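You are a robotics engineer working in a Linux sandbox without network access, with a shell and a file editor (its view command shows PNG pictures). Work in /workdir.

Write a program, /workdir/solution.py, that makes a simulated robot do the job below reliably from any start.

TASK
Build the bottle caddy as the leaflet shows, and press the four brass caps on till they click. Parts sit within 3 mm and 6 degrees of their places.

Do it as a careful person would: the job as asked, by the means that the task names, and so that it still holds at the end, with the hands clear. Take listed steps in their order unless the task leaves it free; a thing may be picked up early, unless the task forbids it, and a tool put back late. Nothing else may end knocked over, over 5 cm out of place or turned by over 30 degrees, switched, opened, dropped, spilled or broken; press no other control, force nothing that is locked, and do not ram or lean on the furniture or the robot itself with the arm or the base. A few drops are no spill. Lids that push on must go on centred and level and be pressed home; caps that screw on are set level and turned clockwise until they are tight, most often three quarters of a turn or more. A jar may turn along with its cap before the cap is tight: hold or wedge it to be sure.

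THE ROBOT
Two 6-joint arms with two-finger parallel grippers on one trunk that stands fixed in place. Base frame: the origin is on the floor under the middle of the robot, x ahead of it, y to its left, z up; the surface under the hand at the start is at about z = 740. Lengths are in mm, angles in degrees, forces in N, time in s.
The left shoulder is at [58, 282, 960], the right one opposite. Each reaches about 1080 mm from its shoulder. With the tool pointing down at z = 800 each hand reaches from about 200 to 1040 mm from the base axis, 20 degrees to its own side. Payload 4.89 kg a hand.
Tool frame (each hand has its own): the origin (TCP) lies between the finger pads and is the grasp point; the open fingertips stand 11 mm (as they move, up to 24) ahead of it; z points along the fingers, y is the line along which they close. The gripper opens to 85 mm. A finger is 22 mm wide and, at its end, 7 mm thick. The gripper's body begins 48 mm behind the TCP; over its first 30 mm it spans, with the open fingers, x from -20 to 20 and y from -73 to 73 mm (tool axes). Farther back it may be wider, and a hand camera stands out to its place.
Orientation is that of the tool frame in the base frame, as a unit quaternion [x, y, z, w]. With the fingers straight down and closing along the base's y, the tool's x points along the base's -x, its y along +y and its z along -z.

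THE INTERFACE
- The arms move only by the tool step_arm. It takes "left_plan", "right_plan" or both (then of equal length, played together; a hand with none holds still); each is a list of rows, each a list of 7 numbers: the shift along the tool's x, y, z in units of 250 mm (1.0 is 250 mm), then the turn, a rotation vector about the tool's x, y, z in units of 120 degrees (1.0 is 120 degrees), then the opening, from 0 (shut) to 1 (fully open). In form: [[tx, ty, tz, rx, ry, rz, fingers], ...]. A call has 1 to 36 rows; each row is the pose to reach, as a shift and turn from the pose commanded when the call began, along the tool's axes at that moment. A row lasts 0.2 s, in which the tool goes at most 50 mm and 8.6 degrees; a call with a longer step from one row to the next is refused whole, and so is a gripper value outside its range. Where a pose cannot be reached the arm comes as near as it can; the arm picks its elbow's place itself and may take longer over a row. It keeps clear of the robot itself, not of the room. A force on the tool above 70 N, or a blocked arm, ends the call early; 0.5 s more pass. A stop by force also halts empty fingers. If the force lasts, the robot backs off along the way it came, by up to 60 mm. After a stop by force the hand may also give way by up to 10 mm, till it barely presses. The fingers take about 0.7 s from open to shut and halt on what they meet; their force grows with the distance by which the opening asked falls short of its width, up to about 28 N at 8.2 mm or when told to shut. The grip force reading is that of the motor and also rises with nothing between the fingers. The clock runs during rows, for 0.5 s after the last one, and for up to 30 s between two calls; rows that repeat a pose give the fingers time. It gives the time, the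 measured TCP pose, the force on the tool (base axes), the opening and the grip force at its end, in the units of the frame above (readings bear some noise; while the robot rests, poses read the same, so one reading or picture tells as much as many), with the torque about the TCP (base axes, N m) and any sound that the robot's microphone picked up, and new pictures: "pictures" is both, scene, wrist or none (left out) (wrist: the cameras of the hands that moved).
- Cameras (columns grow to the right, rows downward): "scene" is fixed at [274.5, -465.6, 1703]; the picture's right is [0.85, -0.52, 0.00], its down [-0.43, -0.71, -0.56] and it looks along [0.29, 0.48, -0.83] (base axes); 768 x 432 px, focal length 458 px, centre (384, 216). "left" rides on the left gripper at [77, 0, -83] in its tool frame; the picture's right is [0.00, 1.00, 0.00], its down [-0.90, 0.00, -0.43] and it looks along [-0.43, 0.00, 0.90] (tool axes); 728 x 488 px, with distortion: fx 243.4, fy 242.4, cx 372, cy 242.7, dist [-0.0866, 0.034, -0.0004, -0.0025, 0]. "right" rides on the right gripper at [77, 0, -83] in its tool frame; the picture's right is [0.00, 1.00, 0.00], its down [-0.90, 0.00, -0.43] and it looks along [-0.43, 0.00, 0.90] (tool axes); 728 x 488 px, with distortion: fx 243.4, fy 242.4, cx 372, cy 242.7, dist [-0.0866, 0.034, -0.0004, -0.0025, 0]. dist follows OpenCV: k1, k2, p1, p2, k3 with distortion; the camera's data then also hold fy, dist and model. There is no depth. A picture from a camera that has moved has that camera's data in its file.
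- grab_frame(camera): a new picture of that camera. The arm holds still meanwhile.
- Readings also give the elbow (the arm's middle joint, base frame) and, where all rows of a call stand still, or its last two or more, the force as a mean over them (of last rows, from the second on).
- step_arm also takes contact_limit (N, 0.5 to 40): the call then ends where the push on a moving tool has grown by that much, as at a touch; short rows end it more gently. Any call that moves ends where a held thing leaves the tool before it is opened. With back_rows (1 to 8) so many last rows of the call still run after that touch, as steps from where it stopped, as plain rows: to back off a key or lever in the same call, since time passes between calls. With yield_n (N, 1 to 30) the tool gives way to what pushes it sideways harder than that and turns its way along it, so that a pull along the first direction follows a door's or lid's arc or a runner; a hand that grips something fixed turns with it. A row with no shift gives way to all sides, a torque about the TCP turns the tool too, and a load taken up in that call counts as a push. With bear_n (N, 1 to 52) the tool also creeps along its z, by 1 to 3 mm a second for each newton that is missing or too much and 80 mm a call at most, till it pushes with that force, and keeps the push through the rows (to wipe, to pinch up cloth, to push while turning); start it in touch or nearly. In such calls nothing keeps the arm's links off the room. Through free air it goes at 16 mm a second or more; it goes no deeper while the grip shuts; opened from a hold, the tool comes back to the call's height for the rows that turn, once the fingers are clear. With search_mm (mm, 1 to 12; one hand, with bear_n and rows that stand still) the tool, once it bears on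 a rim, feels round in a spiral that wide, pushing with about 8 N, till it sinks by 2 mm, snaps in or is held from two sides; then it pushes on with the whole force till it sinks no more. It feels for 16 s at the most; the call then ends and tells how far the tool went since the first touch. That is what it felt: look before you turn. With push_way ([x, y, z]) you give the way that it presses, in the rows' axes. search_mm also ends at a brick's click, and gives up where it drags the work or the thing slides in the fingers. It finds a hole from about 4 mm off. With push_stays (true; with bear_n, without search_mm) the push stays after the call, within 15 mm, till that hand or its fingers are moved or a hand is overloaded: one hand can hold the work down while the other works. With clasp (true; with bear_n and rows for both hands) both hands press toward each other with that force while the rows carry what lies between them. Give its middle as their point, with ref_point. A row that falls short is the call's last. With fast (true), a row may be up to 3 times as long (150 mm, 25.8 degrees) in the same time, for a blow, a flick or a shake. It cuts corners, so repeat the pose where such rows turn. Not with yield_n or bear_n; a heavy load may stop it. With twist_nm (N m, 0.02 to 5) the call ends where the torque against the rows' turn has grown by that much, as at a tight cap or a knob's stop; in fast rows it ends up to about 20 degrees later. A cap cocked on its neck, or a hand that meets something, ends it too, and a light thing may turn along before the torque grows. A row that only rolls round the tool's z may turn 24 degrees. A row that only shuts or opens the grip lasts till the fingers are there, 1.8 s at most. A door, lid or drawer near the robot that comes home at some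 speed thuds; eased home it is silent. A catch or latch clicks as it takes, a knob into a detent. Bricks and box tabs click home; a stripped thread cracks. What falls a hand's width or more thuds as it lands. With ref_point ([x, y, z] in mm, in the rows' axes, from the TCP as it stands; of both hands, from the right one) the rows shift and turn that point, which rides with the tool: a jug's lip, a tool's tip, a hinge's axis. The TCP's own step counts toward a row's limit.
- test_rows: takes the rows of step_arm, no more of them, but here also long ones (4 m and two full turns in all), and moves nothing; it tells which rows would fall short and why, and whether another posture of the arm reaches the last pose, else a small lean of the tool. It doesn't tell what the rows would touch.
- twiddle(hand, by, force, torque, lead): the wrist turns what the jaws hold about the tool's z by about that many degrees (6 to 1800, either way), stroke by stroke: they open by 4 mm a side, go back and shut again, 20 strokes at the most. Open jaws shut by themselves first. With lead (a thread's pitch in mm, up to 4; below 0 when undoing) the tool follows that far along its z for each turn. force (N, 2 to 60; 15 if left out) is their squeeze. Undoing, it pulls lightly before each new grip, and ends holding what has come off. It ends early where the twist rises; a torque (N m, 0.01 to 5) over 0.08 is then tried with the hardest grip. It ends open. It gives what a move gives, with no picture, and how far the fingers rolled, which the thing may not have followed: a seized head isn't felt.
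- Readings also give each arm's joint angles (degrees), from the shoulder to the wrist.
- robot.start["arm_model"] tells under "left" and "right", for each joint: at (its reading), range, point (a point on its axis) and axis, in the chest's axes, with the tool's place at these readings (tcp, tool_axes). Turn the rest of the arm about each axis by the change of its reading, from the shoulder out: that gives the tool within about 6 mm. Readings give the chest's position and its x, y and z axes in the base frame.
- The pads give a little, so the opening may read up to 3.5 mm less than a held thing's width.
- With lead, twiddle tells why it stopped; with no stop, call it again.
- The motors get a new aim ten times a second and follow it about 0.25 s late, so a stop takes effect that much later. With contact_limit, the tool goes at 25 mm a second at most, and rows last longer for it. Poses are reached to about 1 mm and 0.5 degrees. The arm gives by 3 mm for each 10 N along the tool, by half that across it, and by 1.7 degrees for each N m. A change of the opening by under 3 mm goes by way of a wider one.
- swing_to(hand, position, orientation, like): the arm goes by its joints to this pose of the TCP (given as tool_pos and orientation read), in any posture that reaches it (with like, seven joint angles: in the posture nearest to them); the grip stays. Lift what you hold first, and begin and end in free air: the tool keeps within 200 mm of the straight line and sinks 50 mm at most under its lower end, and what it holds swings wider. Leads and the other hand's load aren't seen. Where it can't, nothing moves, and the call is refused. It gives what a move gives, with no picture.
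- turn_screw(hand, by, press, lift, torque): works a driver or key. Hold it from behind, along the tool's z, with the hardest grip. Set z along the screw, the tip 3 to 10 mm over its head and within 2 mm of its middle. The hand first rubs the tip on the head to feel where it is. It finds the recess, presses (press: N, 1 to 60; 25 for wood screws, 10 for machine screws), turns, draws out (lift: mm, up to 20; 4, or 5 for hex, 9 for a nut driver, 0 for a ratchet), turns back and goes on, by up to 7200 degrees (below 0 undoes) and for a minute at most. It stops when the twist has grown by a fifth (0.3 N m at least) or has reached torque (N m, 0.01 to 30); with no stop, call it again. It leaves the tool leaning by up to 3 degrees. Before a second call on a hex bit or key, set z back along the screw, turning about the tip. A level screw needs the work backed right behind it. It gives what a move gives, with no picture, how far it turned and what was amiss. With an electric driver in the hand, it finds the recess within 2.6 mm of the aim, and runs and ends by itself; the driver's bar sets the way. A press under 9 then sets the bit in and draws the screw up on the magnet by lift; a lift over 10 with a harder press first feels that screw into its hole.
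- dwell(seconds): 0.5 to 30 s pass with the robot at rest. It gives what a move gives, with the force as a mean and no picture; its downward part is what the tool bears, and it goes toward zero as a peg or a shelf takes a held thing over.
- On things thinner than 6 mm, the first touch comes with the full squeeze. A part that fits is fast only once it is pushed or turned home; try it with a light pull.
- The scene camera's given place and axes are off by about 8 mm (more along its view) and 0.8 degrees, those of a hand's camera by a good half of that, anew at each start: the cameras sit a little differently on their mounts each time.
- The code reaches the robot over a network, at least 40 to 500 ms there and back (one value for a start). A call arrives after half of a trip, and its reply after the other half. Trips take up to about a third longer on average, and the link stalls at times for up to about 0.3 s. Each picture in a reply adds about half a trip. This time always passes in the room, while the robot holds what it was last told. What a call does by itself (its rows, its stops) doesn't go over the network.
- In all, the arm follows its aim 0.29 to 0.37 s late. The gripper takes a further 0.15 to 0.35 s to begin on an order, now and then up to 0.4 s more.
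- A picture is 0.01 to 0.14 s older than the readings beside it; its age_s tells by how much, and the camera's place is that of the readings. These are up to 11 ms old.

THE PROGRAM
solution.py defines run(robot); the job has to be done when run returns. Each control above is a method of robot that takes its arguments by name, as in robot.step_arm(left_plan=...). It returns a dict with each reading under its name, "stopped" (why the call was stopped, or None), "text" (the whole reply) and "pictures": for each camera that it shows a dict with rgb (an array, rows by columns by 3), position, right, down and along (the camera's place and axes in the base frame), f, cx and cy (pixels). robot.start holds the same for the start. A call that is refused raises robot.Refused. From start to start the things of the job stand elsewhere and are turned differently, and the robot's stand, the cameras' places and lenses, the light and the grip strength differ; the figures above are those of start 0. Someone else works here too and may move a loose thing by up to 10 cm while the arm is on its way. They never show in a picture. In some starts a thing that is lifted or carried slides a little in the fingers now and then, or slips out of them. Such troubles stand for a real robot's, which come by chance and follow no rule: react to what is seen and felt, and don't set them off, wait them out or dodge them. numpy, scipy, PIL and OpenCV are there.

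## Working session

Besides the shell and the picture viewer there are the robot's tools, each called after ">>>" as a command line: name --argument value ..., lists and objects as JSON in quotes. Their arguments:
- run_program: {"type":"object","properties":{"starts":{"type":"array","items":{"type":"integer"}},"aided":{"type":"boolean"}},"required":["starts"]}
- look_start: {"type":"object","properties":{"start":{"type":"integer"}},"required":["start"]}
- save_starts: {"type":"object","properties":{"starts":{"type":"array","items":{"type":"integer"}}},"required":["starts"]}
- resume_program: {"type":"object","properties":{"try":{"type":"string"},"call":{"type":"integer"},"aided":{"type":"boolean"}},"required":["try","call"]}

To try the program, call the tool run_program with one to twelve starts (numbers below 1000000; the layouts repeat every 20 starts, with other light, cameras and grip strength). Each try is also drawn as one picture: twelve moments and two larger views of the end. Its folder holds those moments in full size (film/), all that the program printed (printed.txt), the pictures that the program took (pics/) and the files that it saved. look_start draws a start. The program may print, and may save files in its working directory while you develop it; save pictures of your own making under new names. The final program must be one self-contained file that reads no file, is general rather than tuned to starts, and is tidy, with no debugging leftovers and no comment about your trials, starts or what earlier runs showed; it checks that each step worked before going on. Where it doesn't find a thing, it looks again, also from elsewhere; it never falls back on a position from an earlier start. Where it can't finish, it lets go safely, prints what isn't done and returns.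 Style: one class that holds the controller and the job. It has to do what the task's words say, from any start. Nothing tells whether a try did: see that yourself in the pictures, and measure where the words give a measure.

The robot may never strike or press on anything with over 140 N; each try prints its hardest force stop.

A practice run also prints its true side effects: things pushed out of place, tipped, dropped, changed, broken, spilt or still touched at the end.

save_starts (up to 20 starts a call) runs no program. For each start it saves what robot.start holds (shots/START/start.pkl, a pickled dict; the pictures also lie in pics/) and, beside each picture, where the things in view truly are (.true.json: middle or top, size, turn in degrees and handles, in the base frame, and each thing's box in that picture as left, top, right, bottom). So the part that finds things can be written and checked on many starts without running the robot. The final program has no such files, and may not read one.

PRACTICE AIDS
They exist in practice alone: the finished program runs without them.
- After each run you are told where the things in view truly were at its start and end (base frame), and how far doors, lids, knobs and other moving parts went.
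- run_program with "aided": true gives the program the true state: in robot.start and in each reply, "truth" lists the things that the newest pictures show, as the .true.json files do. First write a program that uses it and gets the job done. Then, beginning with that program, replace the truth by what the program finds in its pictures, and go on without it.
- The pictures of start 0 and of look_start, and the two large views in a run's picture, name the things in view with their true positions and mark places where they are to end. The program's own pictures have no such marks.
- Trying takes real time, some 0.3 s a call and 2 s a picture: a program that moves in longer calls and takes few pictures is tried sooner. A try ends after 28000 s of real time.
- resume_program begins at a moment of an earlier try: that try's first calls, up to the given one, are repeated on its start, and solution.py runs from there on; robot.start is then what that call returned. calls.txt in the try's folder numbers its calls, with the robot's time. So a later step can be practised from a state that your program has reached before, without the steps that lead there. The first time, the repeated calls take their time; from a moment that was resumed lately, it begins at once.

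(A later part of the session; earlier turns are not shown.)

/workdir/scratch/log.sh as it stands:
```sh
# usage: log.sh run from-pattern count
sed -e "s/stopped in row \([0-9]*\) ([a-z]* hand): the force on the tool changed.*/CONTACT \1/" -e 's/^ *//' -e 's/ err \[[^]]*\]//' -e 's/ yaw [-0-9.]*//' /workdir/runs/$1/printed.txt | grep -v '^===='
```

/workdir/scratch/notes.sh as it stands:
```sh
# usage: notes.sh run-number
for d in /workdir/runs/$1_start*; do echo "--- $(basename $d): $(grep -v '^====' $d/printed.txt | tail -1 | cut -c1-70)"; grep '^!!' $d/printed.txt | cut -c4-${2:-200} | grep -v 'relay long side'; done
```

```bash
cd /workdir; sh scratch/notes.sh 012 170 | cut -c1-170
```

```text
--- 012_start21: Not done, still to be fitted: post, cap, cap, cap
349.7 post stuck at 3.7
375.6 post stuck at 3.6
397.9 post stuck at 3.6
440.1 post stuck at 3.8
476.3 post stuck at 3.6
512.4 post stuck at 3.6
515.4 post TROUBLE the post did not go in
520.4 post relay post early 0s right [0 2 75] z[-0.0 -0.0 -1.0] t24 o0 c0.0 to [580 -200 760] yaw -180 tilt 0 c7.5
600.8 post trace post 13 views 69+8 [579 -201 760] yaw 180 tilt 0 sup 0.85 n 592 30s truth off 0.4 tilt 0
667.6 post trace post 13 views 77+8 [579 -200 759] yaw -180 tilt 0 sup 0.82 n 744 41s truth off 0.7 tilt 0
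667.6 post in stand 
841.9 post slid [0.4 24.4 -0.4]
1144.4 short side not reached right [-5.0 4.4 2.9] [0.0 -0.0 0.1] [420 -520 1050] yaw 0 tilt 0 time: 1144.4 left_tool_pos: [526.4, -23.2, 904.9] left_orientation: [0.7
1416.1 short rail slid [-1.2 -0.4 3.1]
1528.0 cap slid [1.9 36.1 1.6]
1570.6 cap slid [-0.9 4.6 -1.3]
1613.6 cap TROUBLE the cap did not go in
1618.2 cap relay cap early 2s right [1 -0 69] z[0.0 -0.0 -1.0] t20 o0 c0.0 to [510 125 740] yaw 60 tilt 0 c1.8
1685.0 cap trace cap 20 views 209+8 [511 125 740] yaw 0 tilt 4 sup 0.87 n 294 10s 
1735.8 cap trace cap 20 views 217+8 [511 125 741] yaw 1 tilt 1 sup 0.94 n 313 9s 
1780.1 cap TROUBLE the post is not where it was
1784.7 cap relay cap early 1s right [2 -1 26] z[-0.0 0.0 -1.0] t20 o0 c0.0 to [610 125 740] yaw -30 tilt 0 c11.7
1795.3 cap stopped stopped in row 2 (right hand): the arm was blocked (forearm on something outside); the com [727 269 890] [610 124 782] 85.2 19.5
1799.6 cap not reached right [1.5 2.2 7.0] [0.1 -0.0 -0.6] [610 124 775] yaw -60 tilt 0 time: 1799.6 left_tool_pos: [726.2, 268.9, 890.7] left_orientation: [0.825, 0.3
1800.9 cap stopped stopped in row 9 (right hand): the arm was blocked (forearm on something outside); the com [727 269 890] [615 128 784] 85.2 19.5
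1804.8 cap stopped stopped in row 13 (right hand): the arm was blocked (forearm on something outside); the co [727 269 890] [621 132 788] 85.2 19.5
1809.6 cap stopped stopped in row 11 (right hand): the arm was blocked (forearm on something outside); the co [727 269 890] [626 136 790] 85.2 19.5
1813.9 cap stopped stopped in row 12 (right hand): the arm was blocked (forearm on something outside); the co [727 269 890] [631 139 794] 85.2 19.5
1818.4 cap stopped stopped in row 12 (right hand): the arm was blocked (forearm on something outside); the co [727 269 890] [637 143 797] 85.2 19.5
1822.8 cap stopped stopped in row 12 (right hand): the arm was blocked (forearm on something outside); the co [727 269 890] [642 147 800] 85.2 19.5
1827.3 cap stopped stopped in row 12 (right hand): the arm was blocked (forearm on something outside); the co [727 269 890] [646 149 804] 85.2 19.5
1831.8 cap stuck at 38.1
1833.5 cap stopped stopped in row 3 (right hand): the arm was blocked (forearm on something outside); the com [727 269 890] [621 127 786] 85.2 19.5
1837.4 cap not reached right [5.7 0.4 11.1] [0.1 0.1 -0.4] [616 125 777] yaw -60 tilt 2 time: 1837.4 left_tool_pos: [726.8, 268.9, 890.2] left_orientation: [0.825, 0.3
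1838.7 cap stopped stopped in row 6 (right hand): the arm was blocked (forearm on something outside); the com [727 269 890] [624 127 790] 85.2 19.5
1842.0 cap stopped stopped in row 14 (right hand): the arm was blocked (forearm on something outside); the co [727 269 890] [632 129 792] 85.2 19.5
1846.9 cap stopped stopped in row 12 (right hand): the arm was blocked (forearm on something outside); the co [727 269 890] [637 134 795] 85.2 19.5
1851.4 cap stopped stopped in row 12 (right hand): the arm was blocked (forearm on something outside); the co [727 269 890] [642 136 798] 85.2 19.5
1855.8 cap stopped stopped in row 11 (right hand): the arm was blocked (forearm on something outside); the co [727 269 890] [646 140 802] 85.2 19.5
1860.3 cap stopped stopped in row 12 (right hand): the arm was blocked (forearm on something outside); the co [727 269 890] [652 142 805] 85.2 19.5
1864.8 cap stopped stopped in row 12 (right hand): the arm was blocked (forearm on something outside); the co [727 269 890] [657 146 809] 85.2 19.5
1869.2 cap stuck at 44.0
1871.0 cap stopped stopped in row 3 (right hand): the arm was blocked (forearm on something outside); the com [727 269 890] [622 127 787] 85.2 19.5
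1875.1 cap not reached right [4.2 0.6 11.9] [-0.3 -0.2 -0.3] [617 126 778] yaw -60 tilt 2 time: 1875.1 left_tool_pos: [726.7, 268.9, 890.3] left_orientation: [0.825, 0
1876.4 cap stopped stopped in row 4 (right hand): the arm was blocked (forearm on something outside); the com [727 269 890] [624 128 791] 85.2 19.5
1879.4 cap stopped stopped in row 14 (right hand): the arm was blocked (forearm on something outside); the co [727 269 890] [628 133 792] 85.2 19.5
1884.3 cap stopped stopped in row 11 (right hand): the arm was blocked (forearm on something outside); the co [727 269 890] [633 136 795] 85.2 19.5
1888.6 cap stopped stopped in row 11 (right hand): the arm was blocked (forearm on something outside); the co [727 269 890] [637 139 798] 85.2 19.5
1892.9 cap stopped stopped in row 12 (right hand): the arm was blocked (forearm on something outside); the co [727 269 890] [642 142 802] 85.2 19.5
1897.4 cap stopped stopped in row 11 (right hand): the arm was blocked (forearm on something outside); the co [727 269 890] [647 146 805] 85.2 19.5
1901.8 cap stopped stopped in row 11 (right hand): the arm was blocked (forearm on something outside); the co [727 269 890] [651 150 808] 85.2 19.5
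1906.1 cap stuck at 43.7
1910.4 cap not reached right [4.1 1.2 13.9] [-0.0 0.2 -0.3] [610 122 769] yaw -60 tilt 0 time: 1910.4 left_tool_pos: [725.8, 268.8, 891.2] left_orientation: [0.825, 0.
1910.4 cap stopped stopped in row 2 (right hand): the arm was blocked (forearm on something outside); the com [727 269 890] [615 125 784] 85.2 19.5
1912.7 cap stopped stopped in row 14 (right hand): the arm was blocked (forearm on something outside); the co [727 269 890] [620 128 787] 85.2 19.5
1917.5 cap stopped stopped in row 12 (right hand): the arm was blocked (forearm on something outside); the co [727 269 890] [625 133 789] 85.2 19.5
1921.9 cap stopped stopped in row 11 (right hand): the arm was blocked (forearm on something outside); the co [727 269 890] [630 137 793] 85.2 19.5
1926.3 cap stopped stopped in row 12 (right hand): the arm was blocked (forearm on something outside); the co [727 269 890] [636 140 796] 85.2 19.5
1930.8 cap stopped stopped in row 13 (right hand): the arm was blocked (forearm on something outside); the co [727 269 890] [641 144 799] 85.2 19.5
1935.4 cap stopped stopped in row 12 (right hand): the arm was blocked (forearm on something outside); the co [727 269 890] [646 147 802] 85.2 19.5
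1939.9 cap stopped stopped in row 12 (right hand): the arm was blocked (forearm on something outside); the co [727 269 890] [651 150 806] 85.2 19.5
1944.5 cap stuck at 41.3
1946.1 cap stopped stopped in row 3 (right hand): the arm was blocked (forearm on something outside); the com [727 269 890] [626 128 789] 85.2 19.5
1950.0 cap not reached right [7.2 0.6 13.0] [-0.1 0.1 -0.4] [619 126 779] yaw -60 tilt 4 time: 1950.0 left_tool_pos: [726.7, 268.8, 890.5] left_orientation: [0.825, 0.
1951.3 cap stopped stopped in row 5 (right hand): the arm was blocked (forearm on something outside); the com [727 269 890] [628 128 793] 85.2 19.5
1954.3 cap stopped stopped in row 13 (right hand): the arm was blocked (forearm on something outside); the co [727 269 890] [635 131 796] 85.2 19.5
1959.0 cap stopped stopped in row 13 (right hand): the arm was blocked (forearm on something outside); the co [727 269 890] [642 134 798] 85.2 19.5
1963.6 cap stopped stopped in row 11 (right hand): the arm was blocked (forearm on something outside); the co [727 269 890] [647 137 802] 85.2 19.5
1968.1 cap stopped stopped in row 12 (right hand): the arm was blocked (forearm on something outside); the co [727 269 890] [652 141 805] 85.2 19.5
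1972.5 cap stopped stopped in row 12 (right hand): the arm was blocked (forearm on something outside); the co [727 269 890] [656 144 809] 85.2 19.5
1977.0 cap stopped stopped in row 12 (right hand): the arm was blocked (forearm on something outside); the co [727 269 890] [661 147 813] 85.2 19.5
1981.5 cap stuck at 47.8
1983.3 cap stopped stopped in row 3 (right hand): the arm was blocked (forearm on something outside); the com [727 269 890] [624 130 790] 85.2 19.5
1987.2 cap not reached right [5.0 1.0 12.5] [0.1 -0.1 -0.1] [617 127 779] yaw -60 tilt 3 time: 1987.2 left_tool_pos: [726.8, 268.8, 890.5] left_orientation: [0.825, 0.
1988.5 cap stopped stopped in row 4 (right hand): the arm was blocked (forearm on something outside); the com [727 269 890] [624 129 793] 85.2 19.5
1991.5 cap stopped stopped in row 13 (right hand): the arm was blocked (forearm on something outside); the co [727 269 890] [630 134 795] 85.2 19.5
1996.5 cap stopped stopped in row 11 (right hand): the arm was blocked (forearm on something outside); the co [727 269 890] [634 137 798] 85.2 19.5
2000.8 cap stopped stopped in row 12 (right hand): the arm was blocked (forearm on something outside); the co [727 269 890] [639 141 801] 85.2 19.5
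2005.2 cap stopped stopped in row 11 (right hand): the arm was blocked (forearm on something outside); the co [727 269 890] [644 144 805] 85.2 19.5
2009.6 cap stopped stopped in row 12 (right hand): the arm was blocked (forearm on something outside); the co [727 269 890] [649 148 808] 85.2 19.5
2014.0 cap stopped stopped in row 12 (right hand): the arm was blocked (forearm on something outside); the co [727 269 890] [654 151 812] 85.2 19.5
2018.4 cap stuck at 46.8
2020.1 cap stopped stopped in row 4 (right hand): the arm was blocked (forearm on something outside); the com [727 269 890] [659 154 816] 85.2 19.5
2021.4 cap TROUBLE the cap did not go in
2028.3 cap not reached left [-5.8 -1.2 -3.7] [-0.0 0.0 -0.3] [420 520 1050] yaw 0 tilt 0 time: 2028.3 left_tool_pos: [414.2, 518.8, 1046.3] left_orientation: [-0.005, 
2029.8 cap relay cap early 1s right [2 -1 26] z[-0.0 0.0 -1.0] t20 o0 c0.0 to [610 125 740] yaw -60 tilt 0 c13.0
2039.4 cap stopped stopped in row 2 (right hand): the arm was blocked (forearm on something outside); the com [732 268 893] [611 124 782] 85.2 19.5
2043.6 cap not reached right [2.6 0.6 6.2] [-0.1 0.3 -0.4] [611 124 776] yaw -90 tilt 1 time: 2043.6 left_tool_pos: [731.4, 268.5, 893.0] left_orientation: [0.827, 0.3
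2044.9 cap stopped stopped in row 10 (right hand): the arm was blocked (forearm on something outside); the co [731 269 893] [617 128 784] 85.2 19.5
2049.2 cap stopped stopped in row 12 (right hand): the arm was blocked (forearm on something outside); the co [732 269 893] [622 130 787] 85.2 19.5
2053.6 cap stopped stopped in row 12 (right hand): the arm was blocked (forearm on something outside); the co [731 269 893] [628 134 790] 85.2 19.5
2058.2 cap stopped stopped in row 12 (right hand): the arm was blocked (forearm on something outside); the co [732 268 893] [633 138 793] 85.2 19.5
2062.7 cap stopped stopped in row 12 (right hand): the arm was blocked (forearm on something outside); the co [732 268 893] [637 142 796] 85.2 19.5
2067.3 cap stopped stopped in row 12 (right hand): the arm was blocked (forearm on something outside); the co [731 268 893] [642 145 799] 85.2 19.5
2071.8 cap stopped stopped in row 12 (right hand): the arm was blocked (forearm on something outside); the co [732 268 893] [647 149 803] 85.2 19.5
2076.3 cap stuck at 36.8
2078.1 cap stopped stopped in row 3 (right hand): the arm was blocked (forearm on something outside); the com [732 268 892] [629 129 791] 85.2 19.5
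2079.3 cap stopped stopped in row 2 (right hand): the arm was blocked (forearm on something outside); the com [732 269 893] [627 129 794] 85.2 19.5
2081.9 cap stopped stopped in row 14 (right hand): the arm was blocked (forearm on something outside); the co [731 268 893] [631 133 796] 85.2 19.5
2086.8 cap stopped stopped in row 12 (right hand): the arm was blocked (forearm on something outside); the co [731 269 893] [636 136 799] 85.2 19.5
2091.3 cap stopped stopped in row 12 (right hand): the arm was blocked (forearm on something outside); the co [731 269 893] [642 139 802] 85.2 19.5
2095.8 cap stopped stopped in row 12 (right hand): the arm was blocked (forearm on something outside); the co [731 268 893] [647 143 806] 85.2 19.5
2100.2 cap stopped stopped in row 12 (right hand): the arm was blocked (forearm on something outside); the co [732 269 893] [652 145 809] 85.2 19.5
2104.7 cap stopped stopped in row 13 (right hand): the arm was blocked (forearm on something outside); the co [731 269 893] [657 149 814] 85.2 19.5
2109.3 cap stopped stopped in row 11 (right hand): the arm was blocked (forearm on something outside); the co [731 268 893] [662 153 818] 85.2 19.5
2113.7 cap stuck at 52.2
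2118.3 cap not reached right [4.5 1.6 12.9] [-0.3 0.1 -0.1] [611 125 770] yaw -90 tilt 0 time: 2118.3 left_tool_pos: [730.1, 268.5, 894.2] left_orientation: [0.827, 0.
2118.3 cap stopped stopped in row 2 (right hand): the arm was blocked (forearm on something outside); the com [732 268 893] [617 128 785] 85.2 19.5
2120.6 cap stopped stopped in row 14 (right hand): the arm was blocked (forearm on something outside); the co [732 268 893] [622 132 787] 85.2 19.5
2125.4 cap stopped stopped in row 12 (right hand): the arm was blocked (forearm on something outside); the co [731 268 893] [627 134 789] 85.2 19.5
2129.8 cap stopped stopped in row 12 (right hand): the arm was blocked (forearm on something outside); the co [731 268 893] [633 138 793] 85.2 19.5
2134.3 cap stopped stopped in row 13 (right hand): the arm was blocked (forearm on something outside); the co [732 268 893] [639 142 797] 85.2 19.5
2138.9 cap stopped stopped in row 12 (right hand): the arm was blocked (forearm on something outside); the co [732 268 893] [643 146 800] 85.2 19.5
2143.4 cap stopped stopped in row 12 (right hand): the arm was blocked (forearm on something outside); the co [732 268 893] [648 148 803] 85.2 19.5
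2147.8 cap stopped stopped in row 12 (right hand): the arm was blocked (forearm on something outside); the co [732 268 893] [653 152 807] 85.2 19.5
2152.3 cap stuck at 40.9
2154.1 cap stopped stopped in row 3 (right hand): the arm was blocked (forearm on something outside); the com [732 269 893] [622 129 788] 85.2 19.5
2157.9 cap not reached right [6.1 1.2 11.7] [0.1 0.2 -0.6] [615 126 779] yaw -90 tilt 3 time: 2157.9 left_tool_pos: [731.6, 268.5, 893.1] left_orientation: [0.827, 0.3
2159.2 cap stopped stopped in row 7 (right hand): the arm was blocked (forearm on something outside); the com [732 269 893] [625 129 792] 85.2 19.5
2162.6 cap stopped stopped in row 13 (right hand): the arm was blocked (forearm on something outside); the co [732 268 893] [630 129 804] 85.2 19.5
2168.2 cap stopped stopped in row 20 (right hand): the arm was blocked (forearm on something outside); the co [732 268 893] [634 132 796] 85.2 19.5
< truncated lines 124-592 >
...8.4 cap stopped stopped in row 12 (right hand): the arm was blocked (forearm on something outside); the co [730 271 894] [642 145 798] 85.2 19.5
4032.8 cap stopped stopped in row 12 (right hand): the arm was blocked (forearm on something outside); the co [730 271 894] [646 148 801] 85.2 19.5
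4037.3 cap stuck at 36.1
4039.0 cap stopped stopped in row 3 (right hand): the arm was blocked (forearm on something outside); the com [730 271 894] [622 128 787] 85.2 19.5
4042.7 cap not reached right [4.8 1.0 11.8] [-0.1 0.1 -0.6] [616 126 778] yaw -60 tilt 3 time: 4042.7 left_tool_pos: [729.7, 270.6, 894.1] left_orientation: [0.828, 0.
4044.1 cap stopped stopped in row 6 (right hand): the arm was blocked (forearm on something outside); the com [730 271 894] [624 128 791] 85.2 19.5
4047.4 cap stopped stopped in row 13 (right hand): the arm was blocked (forearm on something outside); the co [730 271 894] [632 130 793] 85.2 19.5
4052.1 cap stopped stopped in row 12 (right hand): the arm was blocked (forearm on something outside); the co [730 271 894] [638 135 796] 85.2 19.5
4056.6 cap stopped stopped in row 12 (right hand): the arm was blocked (forearm on something outside); the co [730 271 894] [642 138 799] 85.2 19.5
4061.3 cap stopped stopped in row 12 (right hand): the arm was blocked (forearm on something outside); the co [730 271 894] [647 142 803] 85.2 19.5
4065.8 cap stopped stopped in row 12 (right hand): the arm was blocked (forearm on something outside); the co [730 271 894] [652 145 806] 85.2 19.5
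4070.3 cap stopped stopped in row 12 (right hand): the arm was blocked (forearm on something outside); the co [730 271 894] [657 148 810] 85.2 19.5
4074.8 cap stuck at 45.4
4076.6 cap stopped stopped in row 3 (right hand): the arm was blocked (forearm on something outside); the com [730 271 894] [620 127 785] 85.2 0.0
--- 012_start46: Not done, still to be fitted: cap, cap, cap, cap
201.0 divider TROUBLE the divider slipped out of the fingers
242.4 divider trace divider 5 views 34+8 [512 232 750] yaw -180 tilt 0 sup 0.92 n 713 19s truth off 1.0 tilt 0
299.7 divider trace divider 5 views 42+8 [512 232 750] yaw -180 tilt 0 sup 0.94 n 826 16s truth off 0.9 tilt 0
299.7 divider in rack 
346.8 divider slid [-0.4 3.3 -0.1]
576.6 post not reached right [44.3 -82.8 39.7] [0.1 -0.0 0.0] [291 -287 946] yaw 50 tilt 48 time: 576.6 left_tool_pos: [474.6, -115.4, 917.6] left_orientation: [0.54, 
578.8 post not reached right [-11.9 -50.4 39.7] [0.2 -0.2 -0.3] [347 -319 946] yaw 70 tilt 48 time: 578.8 left_tool_pos: [474.6, -115.4, 917.6] left_orientation: [0.54
591.2 post not reached right [42.4 8.1 -0.5] [0.0 0.3 -0.0] [291 -287 946] yaw 50 tilt 48 time: 591.2 left_tool_pos: [410.9, -143.2, 869.7] left_orientation: [0.54, 0.
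866.2 short side not reached right [54.5 -99.4 23.0] [-0.2 -0.1 -0.0] [257 -214 982] yaw 50 tilt 48 time: 866.2 left_tool_pos: [312.4, -98.9, 992.2] left_orientation: 
868.4 short side not reached right [97.4 -145.6 -48.1] [0.0 -0.2 0.1] [213 -165 1054] yaw 30 tilt 34 time: 868.4 left_tool_pos: [312.4, -99.0, 992.2] left_orientation:
875.5 short side not reached right [-1.7 -3.0 52.3] [0.1 -0.1 0.2] [257 -214 982] yaw 50 tilt 48 time: 875.5 left_tool_pos: [376.9, -71.3, 947.0] left_orientation: [0.
1126.5 short rail not reached left [1.4 -1.8 6.6] [0.1 -0.1 0.1] [684 -181 865] yaw -93 tilt 0 time: 1126.5 left_tool_pos: [685.4, -182.3, 871.5] left_orientation: [0.
1139.9 short rail heard thud 1142.2
1139.9 short rail stopped stopped in row 8 (left hand): the held thing left the tool; the commanded pose is now the  [680 -175 1014] [420 -520 1051] 0.1 37.8
1142.2 short rail TROUBLE the short rail slipped out of the fingers
1148.8 short rail not reached left [0.5 -0.6 -35.0] [-0.0 0.0 0.0] [680 -175 1084] yaw -93 tilt 0 time: 1148.8 left_tool_pos: [680.0, -175.5, 1049.1] left_orientation:
1185.7 short rail trace short rail 17 views 155+8 [659 -152 740] yaw -100 tilt 3 sup 0.92 n 883 21s truth off 1.0 tilt 0
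1248.3 short rail trace short rail 17 views 163+8 [658 -151 740] yaw 80 tilt 0 sup 0.95 n 1084 21s truth off 0.5 tilt 0
1302.1 short rail not reached right [51.0 -94.9 16.9] [0.3 0.1 0.2] [258 -219 1000] yaw 50 tilt 48 time: 1302.1 left_tool_pos: [298.6, -71.4, 963.0] left_orientation: 
1304.3 short rail not reached right [83.5 -125.6 -49.7] [0.1 0.1 -0.0] [214 -171 1072] yaw 30 tilt 34 time: 1304.3 left_tool_pos: [298.4, -71.5, 963.0] left_orientatio
1305.8 short rail slid [-1.2 0.8 5.2]
1313.0 short rail not reached right [-0.5 -2.8 56.1] [0.2 0.2 0.1] [257 -218 1000] yaw 50 tilt 48 time: 1313.0 left_tool_pos: [361.2, -40.8, 915.5] left_orientation: [
1343.3 cap not reached right [-152.7 288.7 201.1] [-0.1 -0.1 -0.1] [367 -461 867] yaw -30 tilt 0 time: 1343.3 left_tool_pos: [419.1, 519.4, 1050.7] left_orientation: [
1345.5 cap not reached right [-152.7 288.7 201.1] [0.1 0.2 -0.0] [367 -461 867] yaw -30 tilt 0 time: 1345.5 left_tool_pos: [419.1, 519.4, 1050.7] left_orientation: [0.
1347.7 cap not reached right [-152.7 288.7 171.1] [-0.2 -0.0 -0.1] [367 -461 897] yaw -30 tilt 0 time: 1347.7 left_tool_pos: [419.1, 519.4, 1050.7] left_orientation: [
1347.7 cap TROUBLE the right hand found no free way
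1352.8 cap not reached right [-152.7 288.7 201.1] [-0.1 0.3 -0.2] [367 -461 867] yaw -60 tilt 0 time: 1352.8 left_tool_pos: [419.1, 519.4, 1050.7] left_orientation: [0
1355.0 cap not reached right [-152.7 288.7 201.1] [0.1 -0.1 0.4] [367 -461 867] yaw -60 tilt 0 time: 1355.0 left_tool_pos: [419.1, 519.4, 1050.7] left_orientation: [0.
1357.2 cap not reached right [-152.7 288.7 171.1] [0.2 -0.0 -0.0] [367 -461 897] yaw -60 tilt 0 time: 1357.2 left_tool_pos: [419.1, 519.4, 1050.7] left_orientation: [0
1357.2 cap TROUBLE the right hand found no free way
1361.5 cap not reached right [-152.7 288.7 201.1] [0.1 0.1 -0.0] [367 -461 867] yaw 0 tilt 0 time: 1361.5 left_tool_pos: [419.1, 519.4, 1050.7] left_orientation: [0.00
1363.8 cap not reached right [-152.7 288.7 201.1] [-0.0 -0.1 0.0] [367 -461 867] yaw 0 tilt 0 time: 1363.8 left_tool_pos: [419.1, 519.4, 1050.7] left_orientation: [0.0
1366.0 cap not reached right [-152.7 288.7 171.1] [-0.1 0.2 0.1] [367 -461 897] yaw 0 tilt 0 time: 1366.0 left_tool_pos: [419.1, 519.4, 1050.7] left_orientation: [0.00
1366.0 cap TROUBLE the right hand found no free way
1369.7 cap not reached right [-205.7 347.5 18.5] [0.2 0.1 -0.1] [420 -520 1050] yaw 0 tilt 0 time: 1369.7 left_tool_pos: [419.1, 519.4, 1050.7] left_orientation: [0.00
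1371.9 cap not reached right [-205.7 347.5 -61.5] [-0.2 0.2 0.1] [420 -520 1130] yaw 0 tilt 0 time: 1371.9 left_tool_pos: [419.1, 519.4, 1050.7] left_orientation: [0.0
1371.9 cap TROUBLE the right hand found no free way
1376.7 cap not reached right [-152.7 288.7 201.1] [-0.2 -0.1 0.0] [367 -461 867] yaw -90 tilt 0 time: 1376.7 left_tool_pos: [419.1, 519.4, 1050.7] left_orientation: [0
1378.9 cap not reached right [-152.7 288.7 201.1] [0.0 0.1 0.2] [367 -461 867] yaw -90 tilt 0 time: 1378.9 left_tool_pos: [419.1, 519.4, 1050.7] left_orientation: [0.0
1381.1 cap not reached right [-152.7 288.7 171.1] [0.1 -0.1 0.1] [367 -461 897] yaw -90 tilt 0 time: 1381.1 left_tool_pos: [419.1, 519.4, 1050.7] left_orientation: [0.
1381.1 cap TROUBLE the right hand found no free way
1385.6 cap not reached right [-152.7 288.7 201.1] [0.1 0.2 0.1] [367 -461 867] yaw 30 tilt 0 time: 1385.6 left_tool_pos: [419.1, 519.4, 1050.7] left_orientation: [0.00
1387.8 cap not reached right [-152.2 287.3 200.9] [0.1 0.1 -0.1] [367 -461 867] yaw 30 tilt 0 time: 1387.8 left_tool_pos: [419.1, 519.4, 1050.7] left_orientation: [0.0
1390.0 cap not reached right [-152.2 287.3 170.9] [-0.1 0.1 0.0] [367 -461 897] yaw 30 tilt 0 time: 1390.0 left_tool_pos: [419.1, 519.4, 1050.7] left_orientation: [0.0
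1390.0 cap TROUBLE the right hand found no free way
1392.3 cap not reached right [-205.2 346.1 18.3] [0.1 0.1 0.1] [420 -520 1050] yaw 0 tilt 0 time: 1392.3 left_tool_pos: [419.1, 519.5, 1050.7] left_orientation: [0.003
1394.5 cap not reached right [-205.2 346.1 -61.7] [0.4 0.1 -0.1] [420 -520 1130] yaw 0 tilt 0 time: 1394.5 left_tool_pos: [419.1, 519.4, 1050.7] left_orientation: [0.0
1396.7 cap not reached right [-205.2 346.1 18.3] [-0.1 -0.1 -0.5] [420 -520 1050] yaw 0 tilt 0 time: 1396.7 left_tool_pos: [419.1, 519.4, 1050.7] left_orientation: [0.
1398.9 cap not reached right [-205.2 346.1 -61.7] [0.1 -0.1 0.1] [420 -520 1130] yaw 0 tilt 0 time: 1398.9 left_tool_pos: [419.1, 519.4, 1050.7] left_orientation: [0.0
1401.1 cap not reached right [-205.2 346.1 18.3] [-0.2 0.0 0.1] [420 -520 1050] yaw 0 tilt 0 time: 1401.1 left_tool_pos: [419.1, 519.5, 1050.7] left_orientation: [0.00
1403.3 cap not reached right [-205.2 346.1 -61.7] [-0.3 -0.1 0.1] [420 -520 1130] yaw 0 tilt 0 time: 1403.3 left_tool_pos: [419.1, 519.4, 1050.7] left_orientation: [0.
1405.5 cap not reached right [-205.2 346.1 18.3] [0.3 0.1 0.1] [420 -520 1050] yaw 0 tilt 0 time: 1405.5 left_tool_pos: [419.1, 519.4, 1050.7] left_orientation: [0.003
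1407.8 cap not reached right [-205.2 346.1 -61.7] [0.0 -0.1 -0.0] [420 -520 1130] yaw 0 tilt 0 time: 1407.8 left_tool_pos: [419.1, 519.4, 1050.7] left_orientation: [0.
1410.0 cap not reached right [-205.2 346.1 18.3] [0.1 0.1 -0.3] [420 -520 1050] yaw 0 tilt 0 time: 1410.0 left_tool_pos: [419.1, 519.5, 1050.7] left_orientation: [0.00
1412.2 cap not reached right [-205.2 346.1 -61.7] [0.0 0.2 -0.2] [420 -520 1130] yaw 0 tilt 0 time: 1412.2 left_tool_pos: [419.1, 519.5, 1050.7] left_orientation: [0.0
1414.4 cap not reached right [-205.2 346.1 18.3] [-0.2 0.1 0.1] [420 -520 1050] yaw 0 tilt 0 time: 1414.4 left_tool_pos: [419.1, 519.4, 1050.7] left_orientation: [0.00
1416.6 cap not reached right [-205.2 346.1 -61.7] [0.1 0.2 0.2] [420 -520 1130] yaw 0 tilt 0 time: 1416.6 left_tool_pos: [419.1, 519.4, 1050.7] left_orientation: [0.00
--- 012_start50: Not done, still to be fitted: cap
370.2 post not reached right [-4.5 3.9 -2.4] [0.1 -0.5 -0.1] [420 -520 1050] yaw 0 tilt 0 time: 370.2 left_tool_pos: [740.7, 200.1, 905.8] left_orientation: [-0.681, 0
623.0 long side slid [-1.6 3.4 1.3]
694.0 long side not reached right [-3.1 -2.4 -4.9] [-0.1 -0.2 -0.2] [559 109 947] yaw 90 tilt 48 time: 694.0 left_tool_pos: [660.3, 295.1, 899.3] left_orientation: [0.
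722.4 long side not reached right [5.6 0.2 3.3] [0.1 -0.1 -0.1] [420 -520 1050] yaw 0 tilt 0 time: 722.4 left_tool_pos: [697.3, 295.6, 893.9] left_orientation: [0.0, 0
943.7 handle not reached left [-3.7 -3.2 3.9] [0.1 0.0 -0.1] [559 447 1059] yaw -0 tilt 0 time: 943.7 left_tool_pos: [555.8, 444.2, 1062.8] left_orientation: [-0.001, 
955.2 handle not reached left [3.5 4.7 -2.7] [0.1 -0.3 -0.1] [560 517 978] yaw -0 tilt 0 time: 955.2 left_tool_pos: [563.6, 521.5, 975.7] left_orientation: [0.0, 1.0, 
1009.9 handle stuck at 33.8
1197.1 short rail not reached left [3.9 -0.9 -6.1] [-0.1 0.1 -0.3] [636 277 962] yaw -4 tilt 0 time: 1197.1 left_tool_pos: [640.2, 276.5, 956.3] left_orientation: [0.0
1539.9 cap slid [6.8 45.2 3.4]
1556.6 cap slid [3.3 7.5 2.7]
1575.5 cap slid [3.6 5.9 2.8]
1592.5 cap slid [2.5 0.3 3.2]
1611.2 cap slid [5.1 7.3 3.0]
1630.0 cap slid [2.2 -0.1 3.1]
1653.1 cap TROUBLE the cap did not go in
1657.5 cap relay cap early 1s right [15 -9 96] z[0.3 -0.2 -0.9] t20 o0 c0.0 to [485 0 740] yaw 60 tilt 0 c1.1
1733.8 cap trace cap 21 views 182+8 [542 28 759] yaw 117 tilt 178 sup 0.85 n 253 9s 
1788.9 cap trace cap 21 views 190+8 [541 29 759] yaw -95 tilt 179 sup 0.88 n 351 9s 
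1788.9 cap relay cap early 6s NO PLAN
1788.9 cap TROUBLE no hand can pick up the fallen cap
1788.9 cap relay cap early 5s NO PLAN
1788.9 cap TROUBLE no hand can pick up the fallen cap
1788.9 cap relay cap early 5s NO PLAN
1788.9 cap TROUBLE no hand can pick up the fallen cap
1788.9 cap relay cap early 5s NO PLAN
1788.9 cap TROUBLE no hand can pick up the fallen cap
1788.9 cap relay cap early 5s NO PLAN
1788.9 cap TROUBLE no hand can pick up the fallen cap
--- 012_start51: Not done, still to be fitted: cap
464.1 post heard thud 467.8
464.1 post stopped stopped in row 15 (left hand): the held thing left the tool; the commanded pose is now the [586 -76 959] [419 -521 1046] 0.0 37.9
467.8 post TROUBLE the post slipped out of the fingers
511.2 post trace post 11 views 63+8 [556 -132 753] yaw 54 tilt 0 sup 0.80 n 558 25s truth off 0.3 tilt 0
575.9 post trace post 11 views 71+8 [555 -132 753] yaw 54 tilt 0 sup 0.90 n 579 35s truth off 0.5 tilt 0
575.9 post relay post early 1s right [0 0 76] z[0.0 0.0 -1.0] t24 o38 c1.2 to [520 -200 760] yaw -0 tilt 0 c2.3
687.2 post trace post 11 views 83+8 [519 -200 760] yaw 0 tilt 0 sup 0.81 n 574 22s truth off 0.5 tilt 0
747.7 post trace post 11 views 91+8 [519 -200 760] yaw 0 tilt 0 sup 0.87 n 763 29s truth off 0.6 tilt 0
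747.7 post in stand 
1053.7 short side not reached right [-4.3 4.9 1.1] [0.0 0.1 0.0] [420 -520 1050] yaw 0 tilt 0 time: 1053.7 left_tool_pos: [756.9, 53.7, 905.4] left_orientation: [0.667
1081.6 short side slid [0.1 6.3 -0.9]
1231.8 long rail stuck at 21.7
1543.9 cap slid [1.3 11.6 -1.1]
1549.6 cap slid [-3.3 22.7 -1.2]
1588.0 cap slid [-2.5 -8.5 -0.5]
1601.6 cap slid [-6.5 -17.3 -4.5]
1632.2 cap TROUBLE the cap did not go in
1638.2 cap relay cap early 1s right [-9 -5 36] z[-0.1 -0.1 -1.0] t20 o0 c0.0 to [510 -125 740] yaw 0 tilt 0 c1.8
1656.4 cap slid [3.7 1.7 -0.1]
1703.2 cap trace cap 21 views 215+8 [497 -134 740] yaw -1 tilt 6 sup 0.83 n 296 10s 
1753.5 cap trace cap 21 views 223+8 [497 -134 740] yaw -2 tilt 3 sup 0.89 n 308 12s 
1792.0 cap TROUBLE the fingers did not get hold of the cap
1828.5 cap trace cap 21 views 233+8 [582 -142 740] yaw -0 tilt 9 sup 0.87 n 291 8s 
1878.1 cap trace cap 21 views 241+8 [582 -142 740] yaw -1 tilt 2 sup 0.86 n 312 10s 
1915.8 cap slid [-7.2 8.9 -1.5]
1921.5 cap slid [6.3 -7.2 2.3]
1965.7 cap slid [4.2 -4.8 3.3]
1997.5 cap stuck at 13.7
2018.0 cap stuck at 10.6
2036.9 cap stuck at 10.8
2073.5 cap stuck at 10.7
2073.5 cap slid [-5.0 10.1 -2.1]
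2108.9 cap stuck at 7.9
2129.2 cap stuck at 10.6
2129.2 cap slid [7.2 22.7 2.6]
2132.3 cap TROUBLE the cap did not go in
2135.9 cap relay cap early 1s right [-0 3 51] z[-0.0 0.1 -1.0] t20 o0 c0.0 to [510 -125 740] yaw -60 tilt 0 c1.5
2143.9 cap slid [4.5 10.6 1.2]
2199.6 cap trace cap 21 views 277+8 [478 -168 747] yaw -37 tilt 90 sup 0.71 n 217 9s 
2237.3 cap not reached left [-6.5 1.4 0.9] [0.2 -0.1 -0.1] [420 520 1050] yaw 0 tilt 0 time: 2237.3 left_tool_pos: [413.5, 521.4, 1050.9] left_orientation: [-0.003, 1.
2254.4 cap trace cap 21 views 285+8 [483 -179 749] yaw 65 tilt 86 sup 0.77 n 313 10s 
2254.4 cap relay cap early 2s NO PLAN
2254.4 cap TROUBLE no hand can pick up the fallen cap
2254.4 cap relay cap early 2s NO PLAN
2254.4 cap TROUBLE no hand can pick up the fallen cap
2254.4 cap relay cap early 2s NO PLAN
2254.4 cap TROUBLE no hand can pick up the fallen cap
2254.4 cap relay cap early 1s NO PLAN
2254.4 cap TROUBLE no hand can pick up the fallen cap
2254.4 cap relay cap early 1s NO PLAN
2254.4 cap TROUBLE no hand can pick up the fallen cap
```

```bash
cd /workdir; cat > scratch/notes.py <<'EOF'
import sys,glob,re,collections
W=int(sys.argv[2]) if len(sys.argv)>2 else 130
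for d in sorted(glob.glob(f'/workdir/runs/{sys.argv[1]}*')):
    L=[l.rstrip() for l in open(d+'/printed.txt') if not l.startswith('====')]
    print('---',d.split('/')[-1],L[-1][:70]); seen=collections.Counter(); n=0
    for l in L:
        if l.startswith('!!') and not ('relay long side' in l and 'early' not in l and 'NO' not in l) and 'held thing left' not in l and 'heard thud' not in l:
            l=re.sub(r' time: .*','',l[3:]); key=re.sub(r'[-\d.\[\] ]+',' ',l); seen[key]+=1
            if seen[key]<=(4 if 'trace' in key else 2) and n<28: print(' ',l[:W]); n+=1
    more=[f'{v}x{k.strip()[:28]}' for k,v in seen.items() if v>2]
    if more: print('  (',', '.join(more),')')
EOF
grep -n 'INSTALL post' runs/012_start21/printed.txt | head -3; sh scratch/log.sh 012_start21 | awk '/INSTALL post/{c++} c==1' | grep -v '^view' | sed -n 1,48p | cut -c1-150
```

```text
179:== INSTALL post [117 80 0] t 237.7
227:== INSTALL post [117 -80 0] t 296.6
440:== INSTALL post [117 -80 0] t 667.6
== INSTALL post [117 80 0] t 237.7
l 242.6 16 [417.9 520.4 1050.0] d [-2.1 0.4 0.0] F [-0.1 0.2 0.4] w 20.0    
r 245.6 11 [576.7 -200.8 985.3] d [-3.6 -1.0 0.4] F [0.0 -0.4 0.1] w 85.0    
r 247.3 2 [576.6 -200.7 985.5] d [-3.7 -0.9 0.6] F [-0.1 0.0 -0.0] w 38.1    
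measure post 12 d [-0.3 0.5 -0.0 -0.2 -0.1 -0.6] n 87 sup 0.80  
r 248.9 3 [577.1 -198.9 930.2] d [-2.9 1.1 0.3] F [-0.1 -0.2 0.4] w 38.1    
measure post 12 d [0.1 0.4 -0.2 -0.4 -0.1 -0.2] n 222 sup 0.85  
r 250.5 2 [576.7 -198.1 906.4] d [-3.2 1.8 1.7] F [0.0 -0.4 -0.2] w 38.1    
r 251.6 2 [578.3 -199.6 905.5] d [-3.2 1.2 1.6] F [0.6 -0.6 -0.4] w 38.1    
r 255.3 3 [578.5 -201.0 836.7] d [-3.0 -0.2 1.7] F [0.1 -0.6 -0.6] w 38.1    5
r 256.8 2 [578.4 -201.0 836.8] d [-3.1 -0.2 1.8] F [-0.2 0.0 -0.1] w 24.1    
r 258.4 4 [578.1 -200.7 871.8] d [-3.4 0.1 1.8] F [-0.3 0.4 -1.3] w 24.1    
r 263.0 19 [695.0 44.1 921.3] d [-1.5 -0.8 2.1] F [0.5 0.6 -0.1] w 24.1    
truth of load in tool axes [-0.3 0.3 -0.2] tilt 0 own tilt 0.4 
measure base 1 d [-0.1 -0.5 -0.0 -0.0 -0.0 0.1] n 565 sup 0.81  
l 266.6 12 [601.9 133.7 946.2] d [-2.6 -1.5 0.9] F [0.1 -0.9 -0.6] w 20.0    
l 268.6 2 [601.9 133.8 946.1] d [-2.6 -1.4 0.8] F [-0.1 0.1 -0.0] w 84.9    
grip 1 0 d [-0.3 -0.0 -0.3 0.0 0.6 0.0] n 138 sup 0.93
truth of load in tool axes [-0.2 0.3 -0.2] tilt 0 own tilt 0.4 after update
r 271.7 10 [765.0 38.8 871.9] d [-1.1 -0.9 0.7] F [0.0 -0.1 0.0] w 24.1    
truth of load in tool axes [0.3 0.1 -0.6] tilt 1 own tilt 0.0 
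measure base 1 d [-0.0 -0.0 0.0 -0.0 -0.0 -0.0] n 981 sup 0.76  
l 273.3 2 [601.9 133.7 946.1] d [-2.6 -1.5 0.8] F [-0.0 -0.3 -0.2] w 84.9    
grip 1 0 d [0.0 0.0 -0.3 0.0 0.1 0.0] n 126 sup 0.89
truth of load in tool axes [0.3 0.2 -0.5] tilt 1 own tilt 0.0 after update
INSERT post
r 274.8 2 [766.7 38.5 853.7] d [0.6 -1.2 1.5] F [-0.1 -0.8 -0.2] w 24.1 rel [-0.7 1.1 17.5 -0.0 0.0 -0.5]   
r 276.0 2 [766.2 39.6 852.1] d [0.4 -0.7 0.6] F [-0.2 -0.8 -0.2] w 24.1 rel [-0.2 0.0 15.9 -0.0 0.0 -0.5]   
r 277.3 3 [766.3 39.5 852.2] d [0.5 -0.8 0.7] F [-0.1 -0.1 -0.5] w 24.1 rel [-0.3 0.1 16.0 -0.0 0.0 -0.5]   
r 279.8 8 [765.0 39.9 847.8] d [-0.8 -0.4 4.2] F [0.1 -0.4 0.5] w 24.1 rel [0.5 -0.5 11.6 -0.3 0.4 -0.5] CONTACT  4
r 281.3 4 [765.2 39.9 847.3] d [0.2 0.0 1.0] F [0.9 0.2 1.5] w 24.1 rel [0.2 -0.4 11.1 -0.2 0.5 -0.5]   
r 287.1 25 [765.1 40.0 845.4] d [0.1 0.1 -0.4] F [1.2 -0.1 -0.1] w 24.1 rel [0.3 -0.3 9.2 -0.1 0.5 -0.5]   
r 288.3 2 [765.1 39.7 844.7] d [0.1 -0.2 0.1] F [2.1 0.8 0.6] w 24.1 rel [0.1 -0.2 8.5 -0.2 0.7 -0.5]   4
r 289.6 3 [765.3 39.8 838.5] d [0.3 -0.1 -0.7] F [1.5 -0.6 -0.8] w 24.1 rel [0.2 -0.2 2.3 -0.1 0.4 -0.5]   4
r 291.0 8 [765.5 40.2 837.2] d [0.5 0.3 6.3] F [-0.6 -0.3 0.1] w 24.1 rel [0.0 -0.7 1.0 -0.1 0.4 -0.5] CONTACT  4
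INSERTED 18
r 293.4 6 [765.5 40.2 837.2] d [0.0 0.0 0.0] F [0.0 -0.1 0.2] w 28.0    
r 294.9 2 [765.4 40.2 837.2] d [-0.1 0.0 0.0] F [0.1 -0.3 -0.0] w 38.0    
r 296.6 5 [765.7 39.1 907.2] d [0.7 -1.6 0.0] F [0.1 -0.1 0.3] w 38.0    
measure base 1 d [0.4 0.0 0.0 -0.0 0.0 -0.1] n 833 sup 0.81  
measure post 12 d [-0.3 0.1 0.2 0.2 0.3 -0.1] n 198 sup 0.99  vs seat [-0.3 0.1 0.2 0.2 0.3 -0.1]
```

```bash
cd /workdir; sh scratch/log.sh 012_start21 | awk '/INSTALL post/{c++} c==2' | grep -v '^view' | sed -n 16,62p | cut -c1-150 | sed -e 's/ w 24.[0-9]//' 
```

```text
truth of load in tool axes [-0.4 0.3 0.1] tilt 1 own tilt 0.3 after update
r 326.8 6 [754.1 -119.5 870.8] d [1.0 -1.4 1.4] F [-0.4 0.1 0.5]    
truth of load in tool axes [-0.6 -0.4 3.1] tilt 1 own tilt 0.1 
measure base 1 d [-0.2 0.0 -0.0 -0.0 -0.0 0.0] n 1213 sup 0.80  
l 328.6 2 [818.1 56.3 946.3] d [-1.7 -1.0 1.0] F [-0.3 -0.2 0.3] w 84.9    
grip 1 0 d [-0.4 0.0 1.4 -0.0 0.3 0.0] n 122 sup 0.88
truth of load in tool axes [0.2 -0.2 3.2] tilt 1 own tilt 0.1 after update
INSERT post
r 330.1 2 [753.2 -117.5 851.8] d [0.3 0.5 1.4] F [0.3 0.4 -0.1] rel [0.7 -0.1 17.4 0.1 -0.1 -0.0]   
r 331.4 3 [753.3 -117.5 851.9] d [0.4 0.5 1.5] F [-0.1 -0.0 -0.4] rel [0.7 -0.2 17.5 0.1 -0.1 -0.0]   
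r 333.9 9 [753.0 -118.3 840.8] d [0.1 -0.3 -0.1] F [0.5 1.1 -0.6] rel [-0.1 0.0 6.4 0.1 -0.1 -0.0]   4
r 335.2 3 [753.2 -118.8 838.1] d [0.3 -0.8 0.7] F [-1.8 0.0 1.7] rel [-0.6 -0.2 3.7 0.1 -0.1 -0.0]   4
r 336.7 10 [753.1 -118.8 838.1] d [0.2 -0.8 10.4] F [-0.1 0.2 0.0] rel [-0.6 -0.3 3.7 -0.1 -0.1 -0.0] CONTACT  4
r 338.2 4 [753.1 -118.7 838.1] d [0.0 0.1 1.5] F [-0.7 -0.4 4.3] rel [-0.5 -0.3 3.7 -0.1 -0.1 -0.0]   
r 344.0 25 [752.6 -118.0 838.0] d [-0.5 0.8 1.4] F [0.5 0.0 3.0] rel [0.1 0.1 3.6 -0.2 -0.1 -0.0]   
r 349.7 25 [752.4 -118.7 838.1] d [-0.7 0.1 1.6] F [-1.0 -1.3 5.4] rel [-0.9 0.4 3.7 -0.1 0.1 -0.1]   
!! 349.7 post stuck at 3.7
truth of load in tool axes [-0.3 -0.1 2.4] tilt 0 own tilt 0.1 
grip 1 0 d [-0.5 0.0 0.5 -0.0 0.3 0.0] n 121 sup 0.83
truth of load in tool axes [-0.3 -0.1 2.4] tilt 0 own tilt 0.1 after update
r 351.5 2 [753.9 -117.8 852.0] d [0.8 1.0 0.2] F [-0.8 0.4 0.0] rel [0.4 -0.9 17.6 0.1 -0.1 -0.0]   
r 352.6 2 [753.2 -117.2 852.0] d [0.3 0.8 1.6] F [-0.4 -0.4 -1.2] rel [1.0 -0.1 17.6 0.1 -0.1 -0.0]   
r 353.7 2 [752.4 -118.5 850.2] d [-0.4 -0.1 0.6] F [0.2 0.2 0.5] rel [-0.4 0.6 15.8 0.1 -0.1 -0.0]   
r 355.0 3 [752.4 -118.5 850.2] d [-0.4 -0.1 0.6] F [0.0 0.1 -0.5] rel [-0.4 0.6 15.8 0.1 -0.1 -0.0]   
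r 356.7 8 [753.2 -118.2 848.3] d [0.4 0.2 6.5] F [0.5 -0.1 0.1] rel [-0.2 -0.2 13.9 0.1 -0.0 -0.0] CONTACT  4
r 358.2 4 [752.4 -118.2 846.9] d [-0.8 0.0 0.1] F [-0.0 0.3 -0.3] rel [-0.1 0.5 12.5 -0.1 -0.1 -0.0]   
r 359.9 5 [752.4 -117.7 842.6] d [-0.8 0.5 0.3] F [0.1 -1.6 0.3] rel [-0.0 0.3 8.2 -0.2 0.2 -0.1]   4
r 361.3 3 [752.2 -117.9 838.1] d [-1.0 0.3 1.1] F [0.3 -1.0 1.6] rel [-0.1 0.7 3.7 -0.1 0.1 -0.0]   4
r 362.6 10 [752.2 -118.0 838.1] d [-1.0 0.2 10.8] F [0.3 -0.2 1.5] rel [-0.0 0.7 3.7 -0.1 -0.0 -0.0] CONTACT  4
r 364.1 4 [752.1 -117.7 838.0] d [-0.1 0.3 1.4] F [0.5 -1.8 2.3] rel [-0.0 0.6 3.6 -0.2 0.2 -0.1]   
r 369.9 25 [752.0 -117.9 838.0] d [-0.2 0.1 1.5] F [1.0 -1.1 3.0] rel [-0.1 0.7 3.6 -0.2 0.1 -0.1]   
r 375.6 25 [752.0 -117.8 838.0] d [-0.2 0.2 1.5] F [-1.6 -1.8 5.5] rel [-0.0 1.0 3.6 0.1 0.1 -0.0]   
!! 375.6 post stuck at 3.6
truth of load in tool axes [-0.7 0.0 2.3] tilt 0 own tilt 0.1 
grip 1 0 d [-0.5 0.0 0.5 -0.0 -0.4 0.0] n 121 sup 0.84
truth of load in tool axes [-0.7 0.0 2.3] tilt 0 own tilt 0.1 after update
r 377.4 2 [752.6 -117.6 851.7] d [0.4 0.4 -0.2] F [-0.1 0.2 -0.1] rel [0.5 0.5 17.3 0.1 -0.1 -0.0]   
r 378.5 2 [752.1 -117.9 850.4] d [0.3 0.0 0.0] F [-0.2 -0.4 0.3] rel [0.2 0.9 16.0 0.1 -0.1 -0.0]   
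r 379.8 3 [752.1 -117.9 850.4] d [0.3 0.0 0.0] F [0.2 -0.1 0.1] rel [0.2 0.9 16.0 0.1 -0.1 -0.0]   
r 382.2 8 [752.0 -118.1 842.7] d [0.2 -0.2 0.3] F [-0.5 -0.7 -0.1] rel [-0.1 0.9 8.3 -0.1 -0.0 -0.0]   4
r 383.5 3 [752.1 -118.1 838.0] d [0.3 -0.2 1.0] F [-0.1 -0.3 1.6] rel [0.0 0.8 3.6 -0.1 -0.1 -0.0]   4
r 384.9 10 [752.1 -118.1 838.0] d [0.3 -0.2 10.6] F [1.4 -0.8 0.6] rel [0.0 0.8 3.6 -0.1 -0.1 -0.0] CONTACT  4
r 386.4 4 [751.9 -117.7 838.0] d [-0.2 0.4 1.5] F [0.4 -1.8 2.7] rel [-0.1 0.8 3.6 -0.2 0.2 -0.1]   
r 392.1 25 [751.9 -118.0 838.0] d [-0.2 0.1 1.5] F [0.6 0.0 3.0] rel [-0.1 1.0 3.6 -0.1 -0.0 -0.0]   
r 397.9 25 [752.1 -118.0 838.0] d [0.0 0.1 1.5] F [-1.6 -0.3 5.5] rel [-0.1 1.1 3.6 0.2 -0.0 -0.0]   
!! 397.9 post stuck at 3.6
truth of load in tool axes [-0.7 0.2 2.3] tilt 0 own tilt 0.2 
```

```bash
cd /workdir; sh scratch/log.sh 012_start46 | awk '$2>1296 && $2<1346 && ($1=="r")' | cut -c1-140; grep -n '^[0-9]* *13[34]' runs/012_start46/calls.txt | head -12 | cut -c1-330; grep 'not reached right' runs/012_start46/printed.txt | head -1 | cut -c1-300; ls runs/012_start46/film
```

```text
r 1302.1 14 [309.0 -313.6 1017.1] d [51.0 -94.9 16.9] F [0.3 0.1 0.2] w 85.1  the pose was not reached  
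r 1304.3 6 [297.1 -296.1 1022.2] d [83.5 -125.6 -49.7] F [0.1 0.1 -0.0] w 85.1  the pose was not reached  
r 1305.8 4 [255.2 -222.1 1072.4] d [-0.8 -1.0 0.5] F [0.4 0.0 -0.4] w 85.1    
r 1313.0 3 [256.6 -220.8 1056.3] d [-0.5 -2.8 56.1] F [0.2 0.2 0.1] w 85.1  the pose was not reached  
r 1314.5 4 [211.9 -168.8 1071.2] d [-0.8 1.1 -0.7] F [0.6 -0.8 0.8] w 85.1    
r 1343.3 13 [214.3 -172.5 1068.5] d [-152.7 288.7 201.1] F [-0.1 -0.1 -0.1] w 85.1  the pose was not reached  
r 1345.5 13 [214.3 -172.5 1068.5] d [-152.7 288.7 201.1] F [0.1 0.2 -0.0] w 85.1  the pose was not reached  
133:133 321.2 s step_arm
134:134 321.3 s grab_frame
658:658 1330.4 s step_arm
659:659 1331.9 s step_arm
660:660 1333.6 s step_arm
661:661 1333.7 s grab_frame
662:662 1341.0 s step_arm
663:663 1342.0 s step_arm
664:664 1343.3 s dwell
665:665 1344.2 s step_arm
666:666 1345.5 s dwell
667:667 1346.5 s step_arm
!! 576.6 post not reached right [44.3 -82.8 39.7] [0.1 -0.0 0.0] [291 -287 946] yaw 50 tilt 48 time: 576.6 left_tool_pos: [474.6, -115.4, 917.6] left_orientation: [0.54, 0.842, 0.001, -0.003] left_force: [0.7, 0.4, 0.4] left_mean force: [-0.15, 
00_0s.png
01_64s.png
02_103s.png
03_158s.png
04_224s.png
05_336s.png
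06_468s.png
07_647s.png
08_896s.png
09_1051s.png
10_1233s.png
11_1417s.png
```

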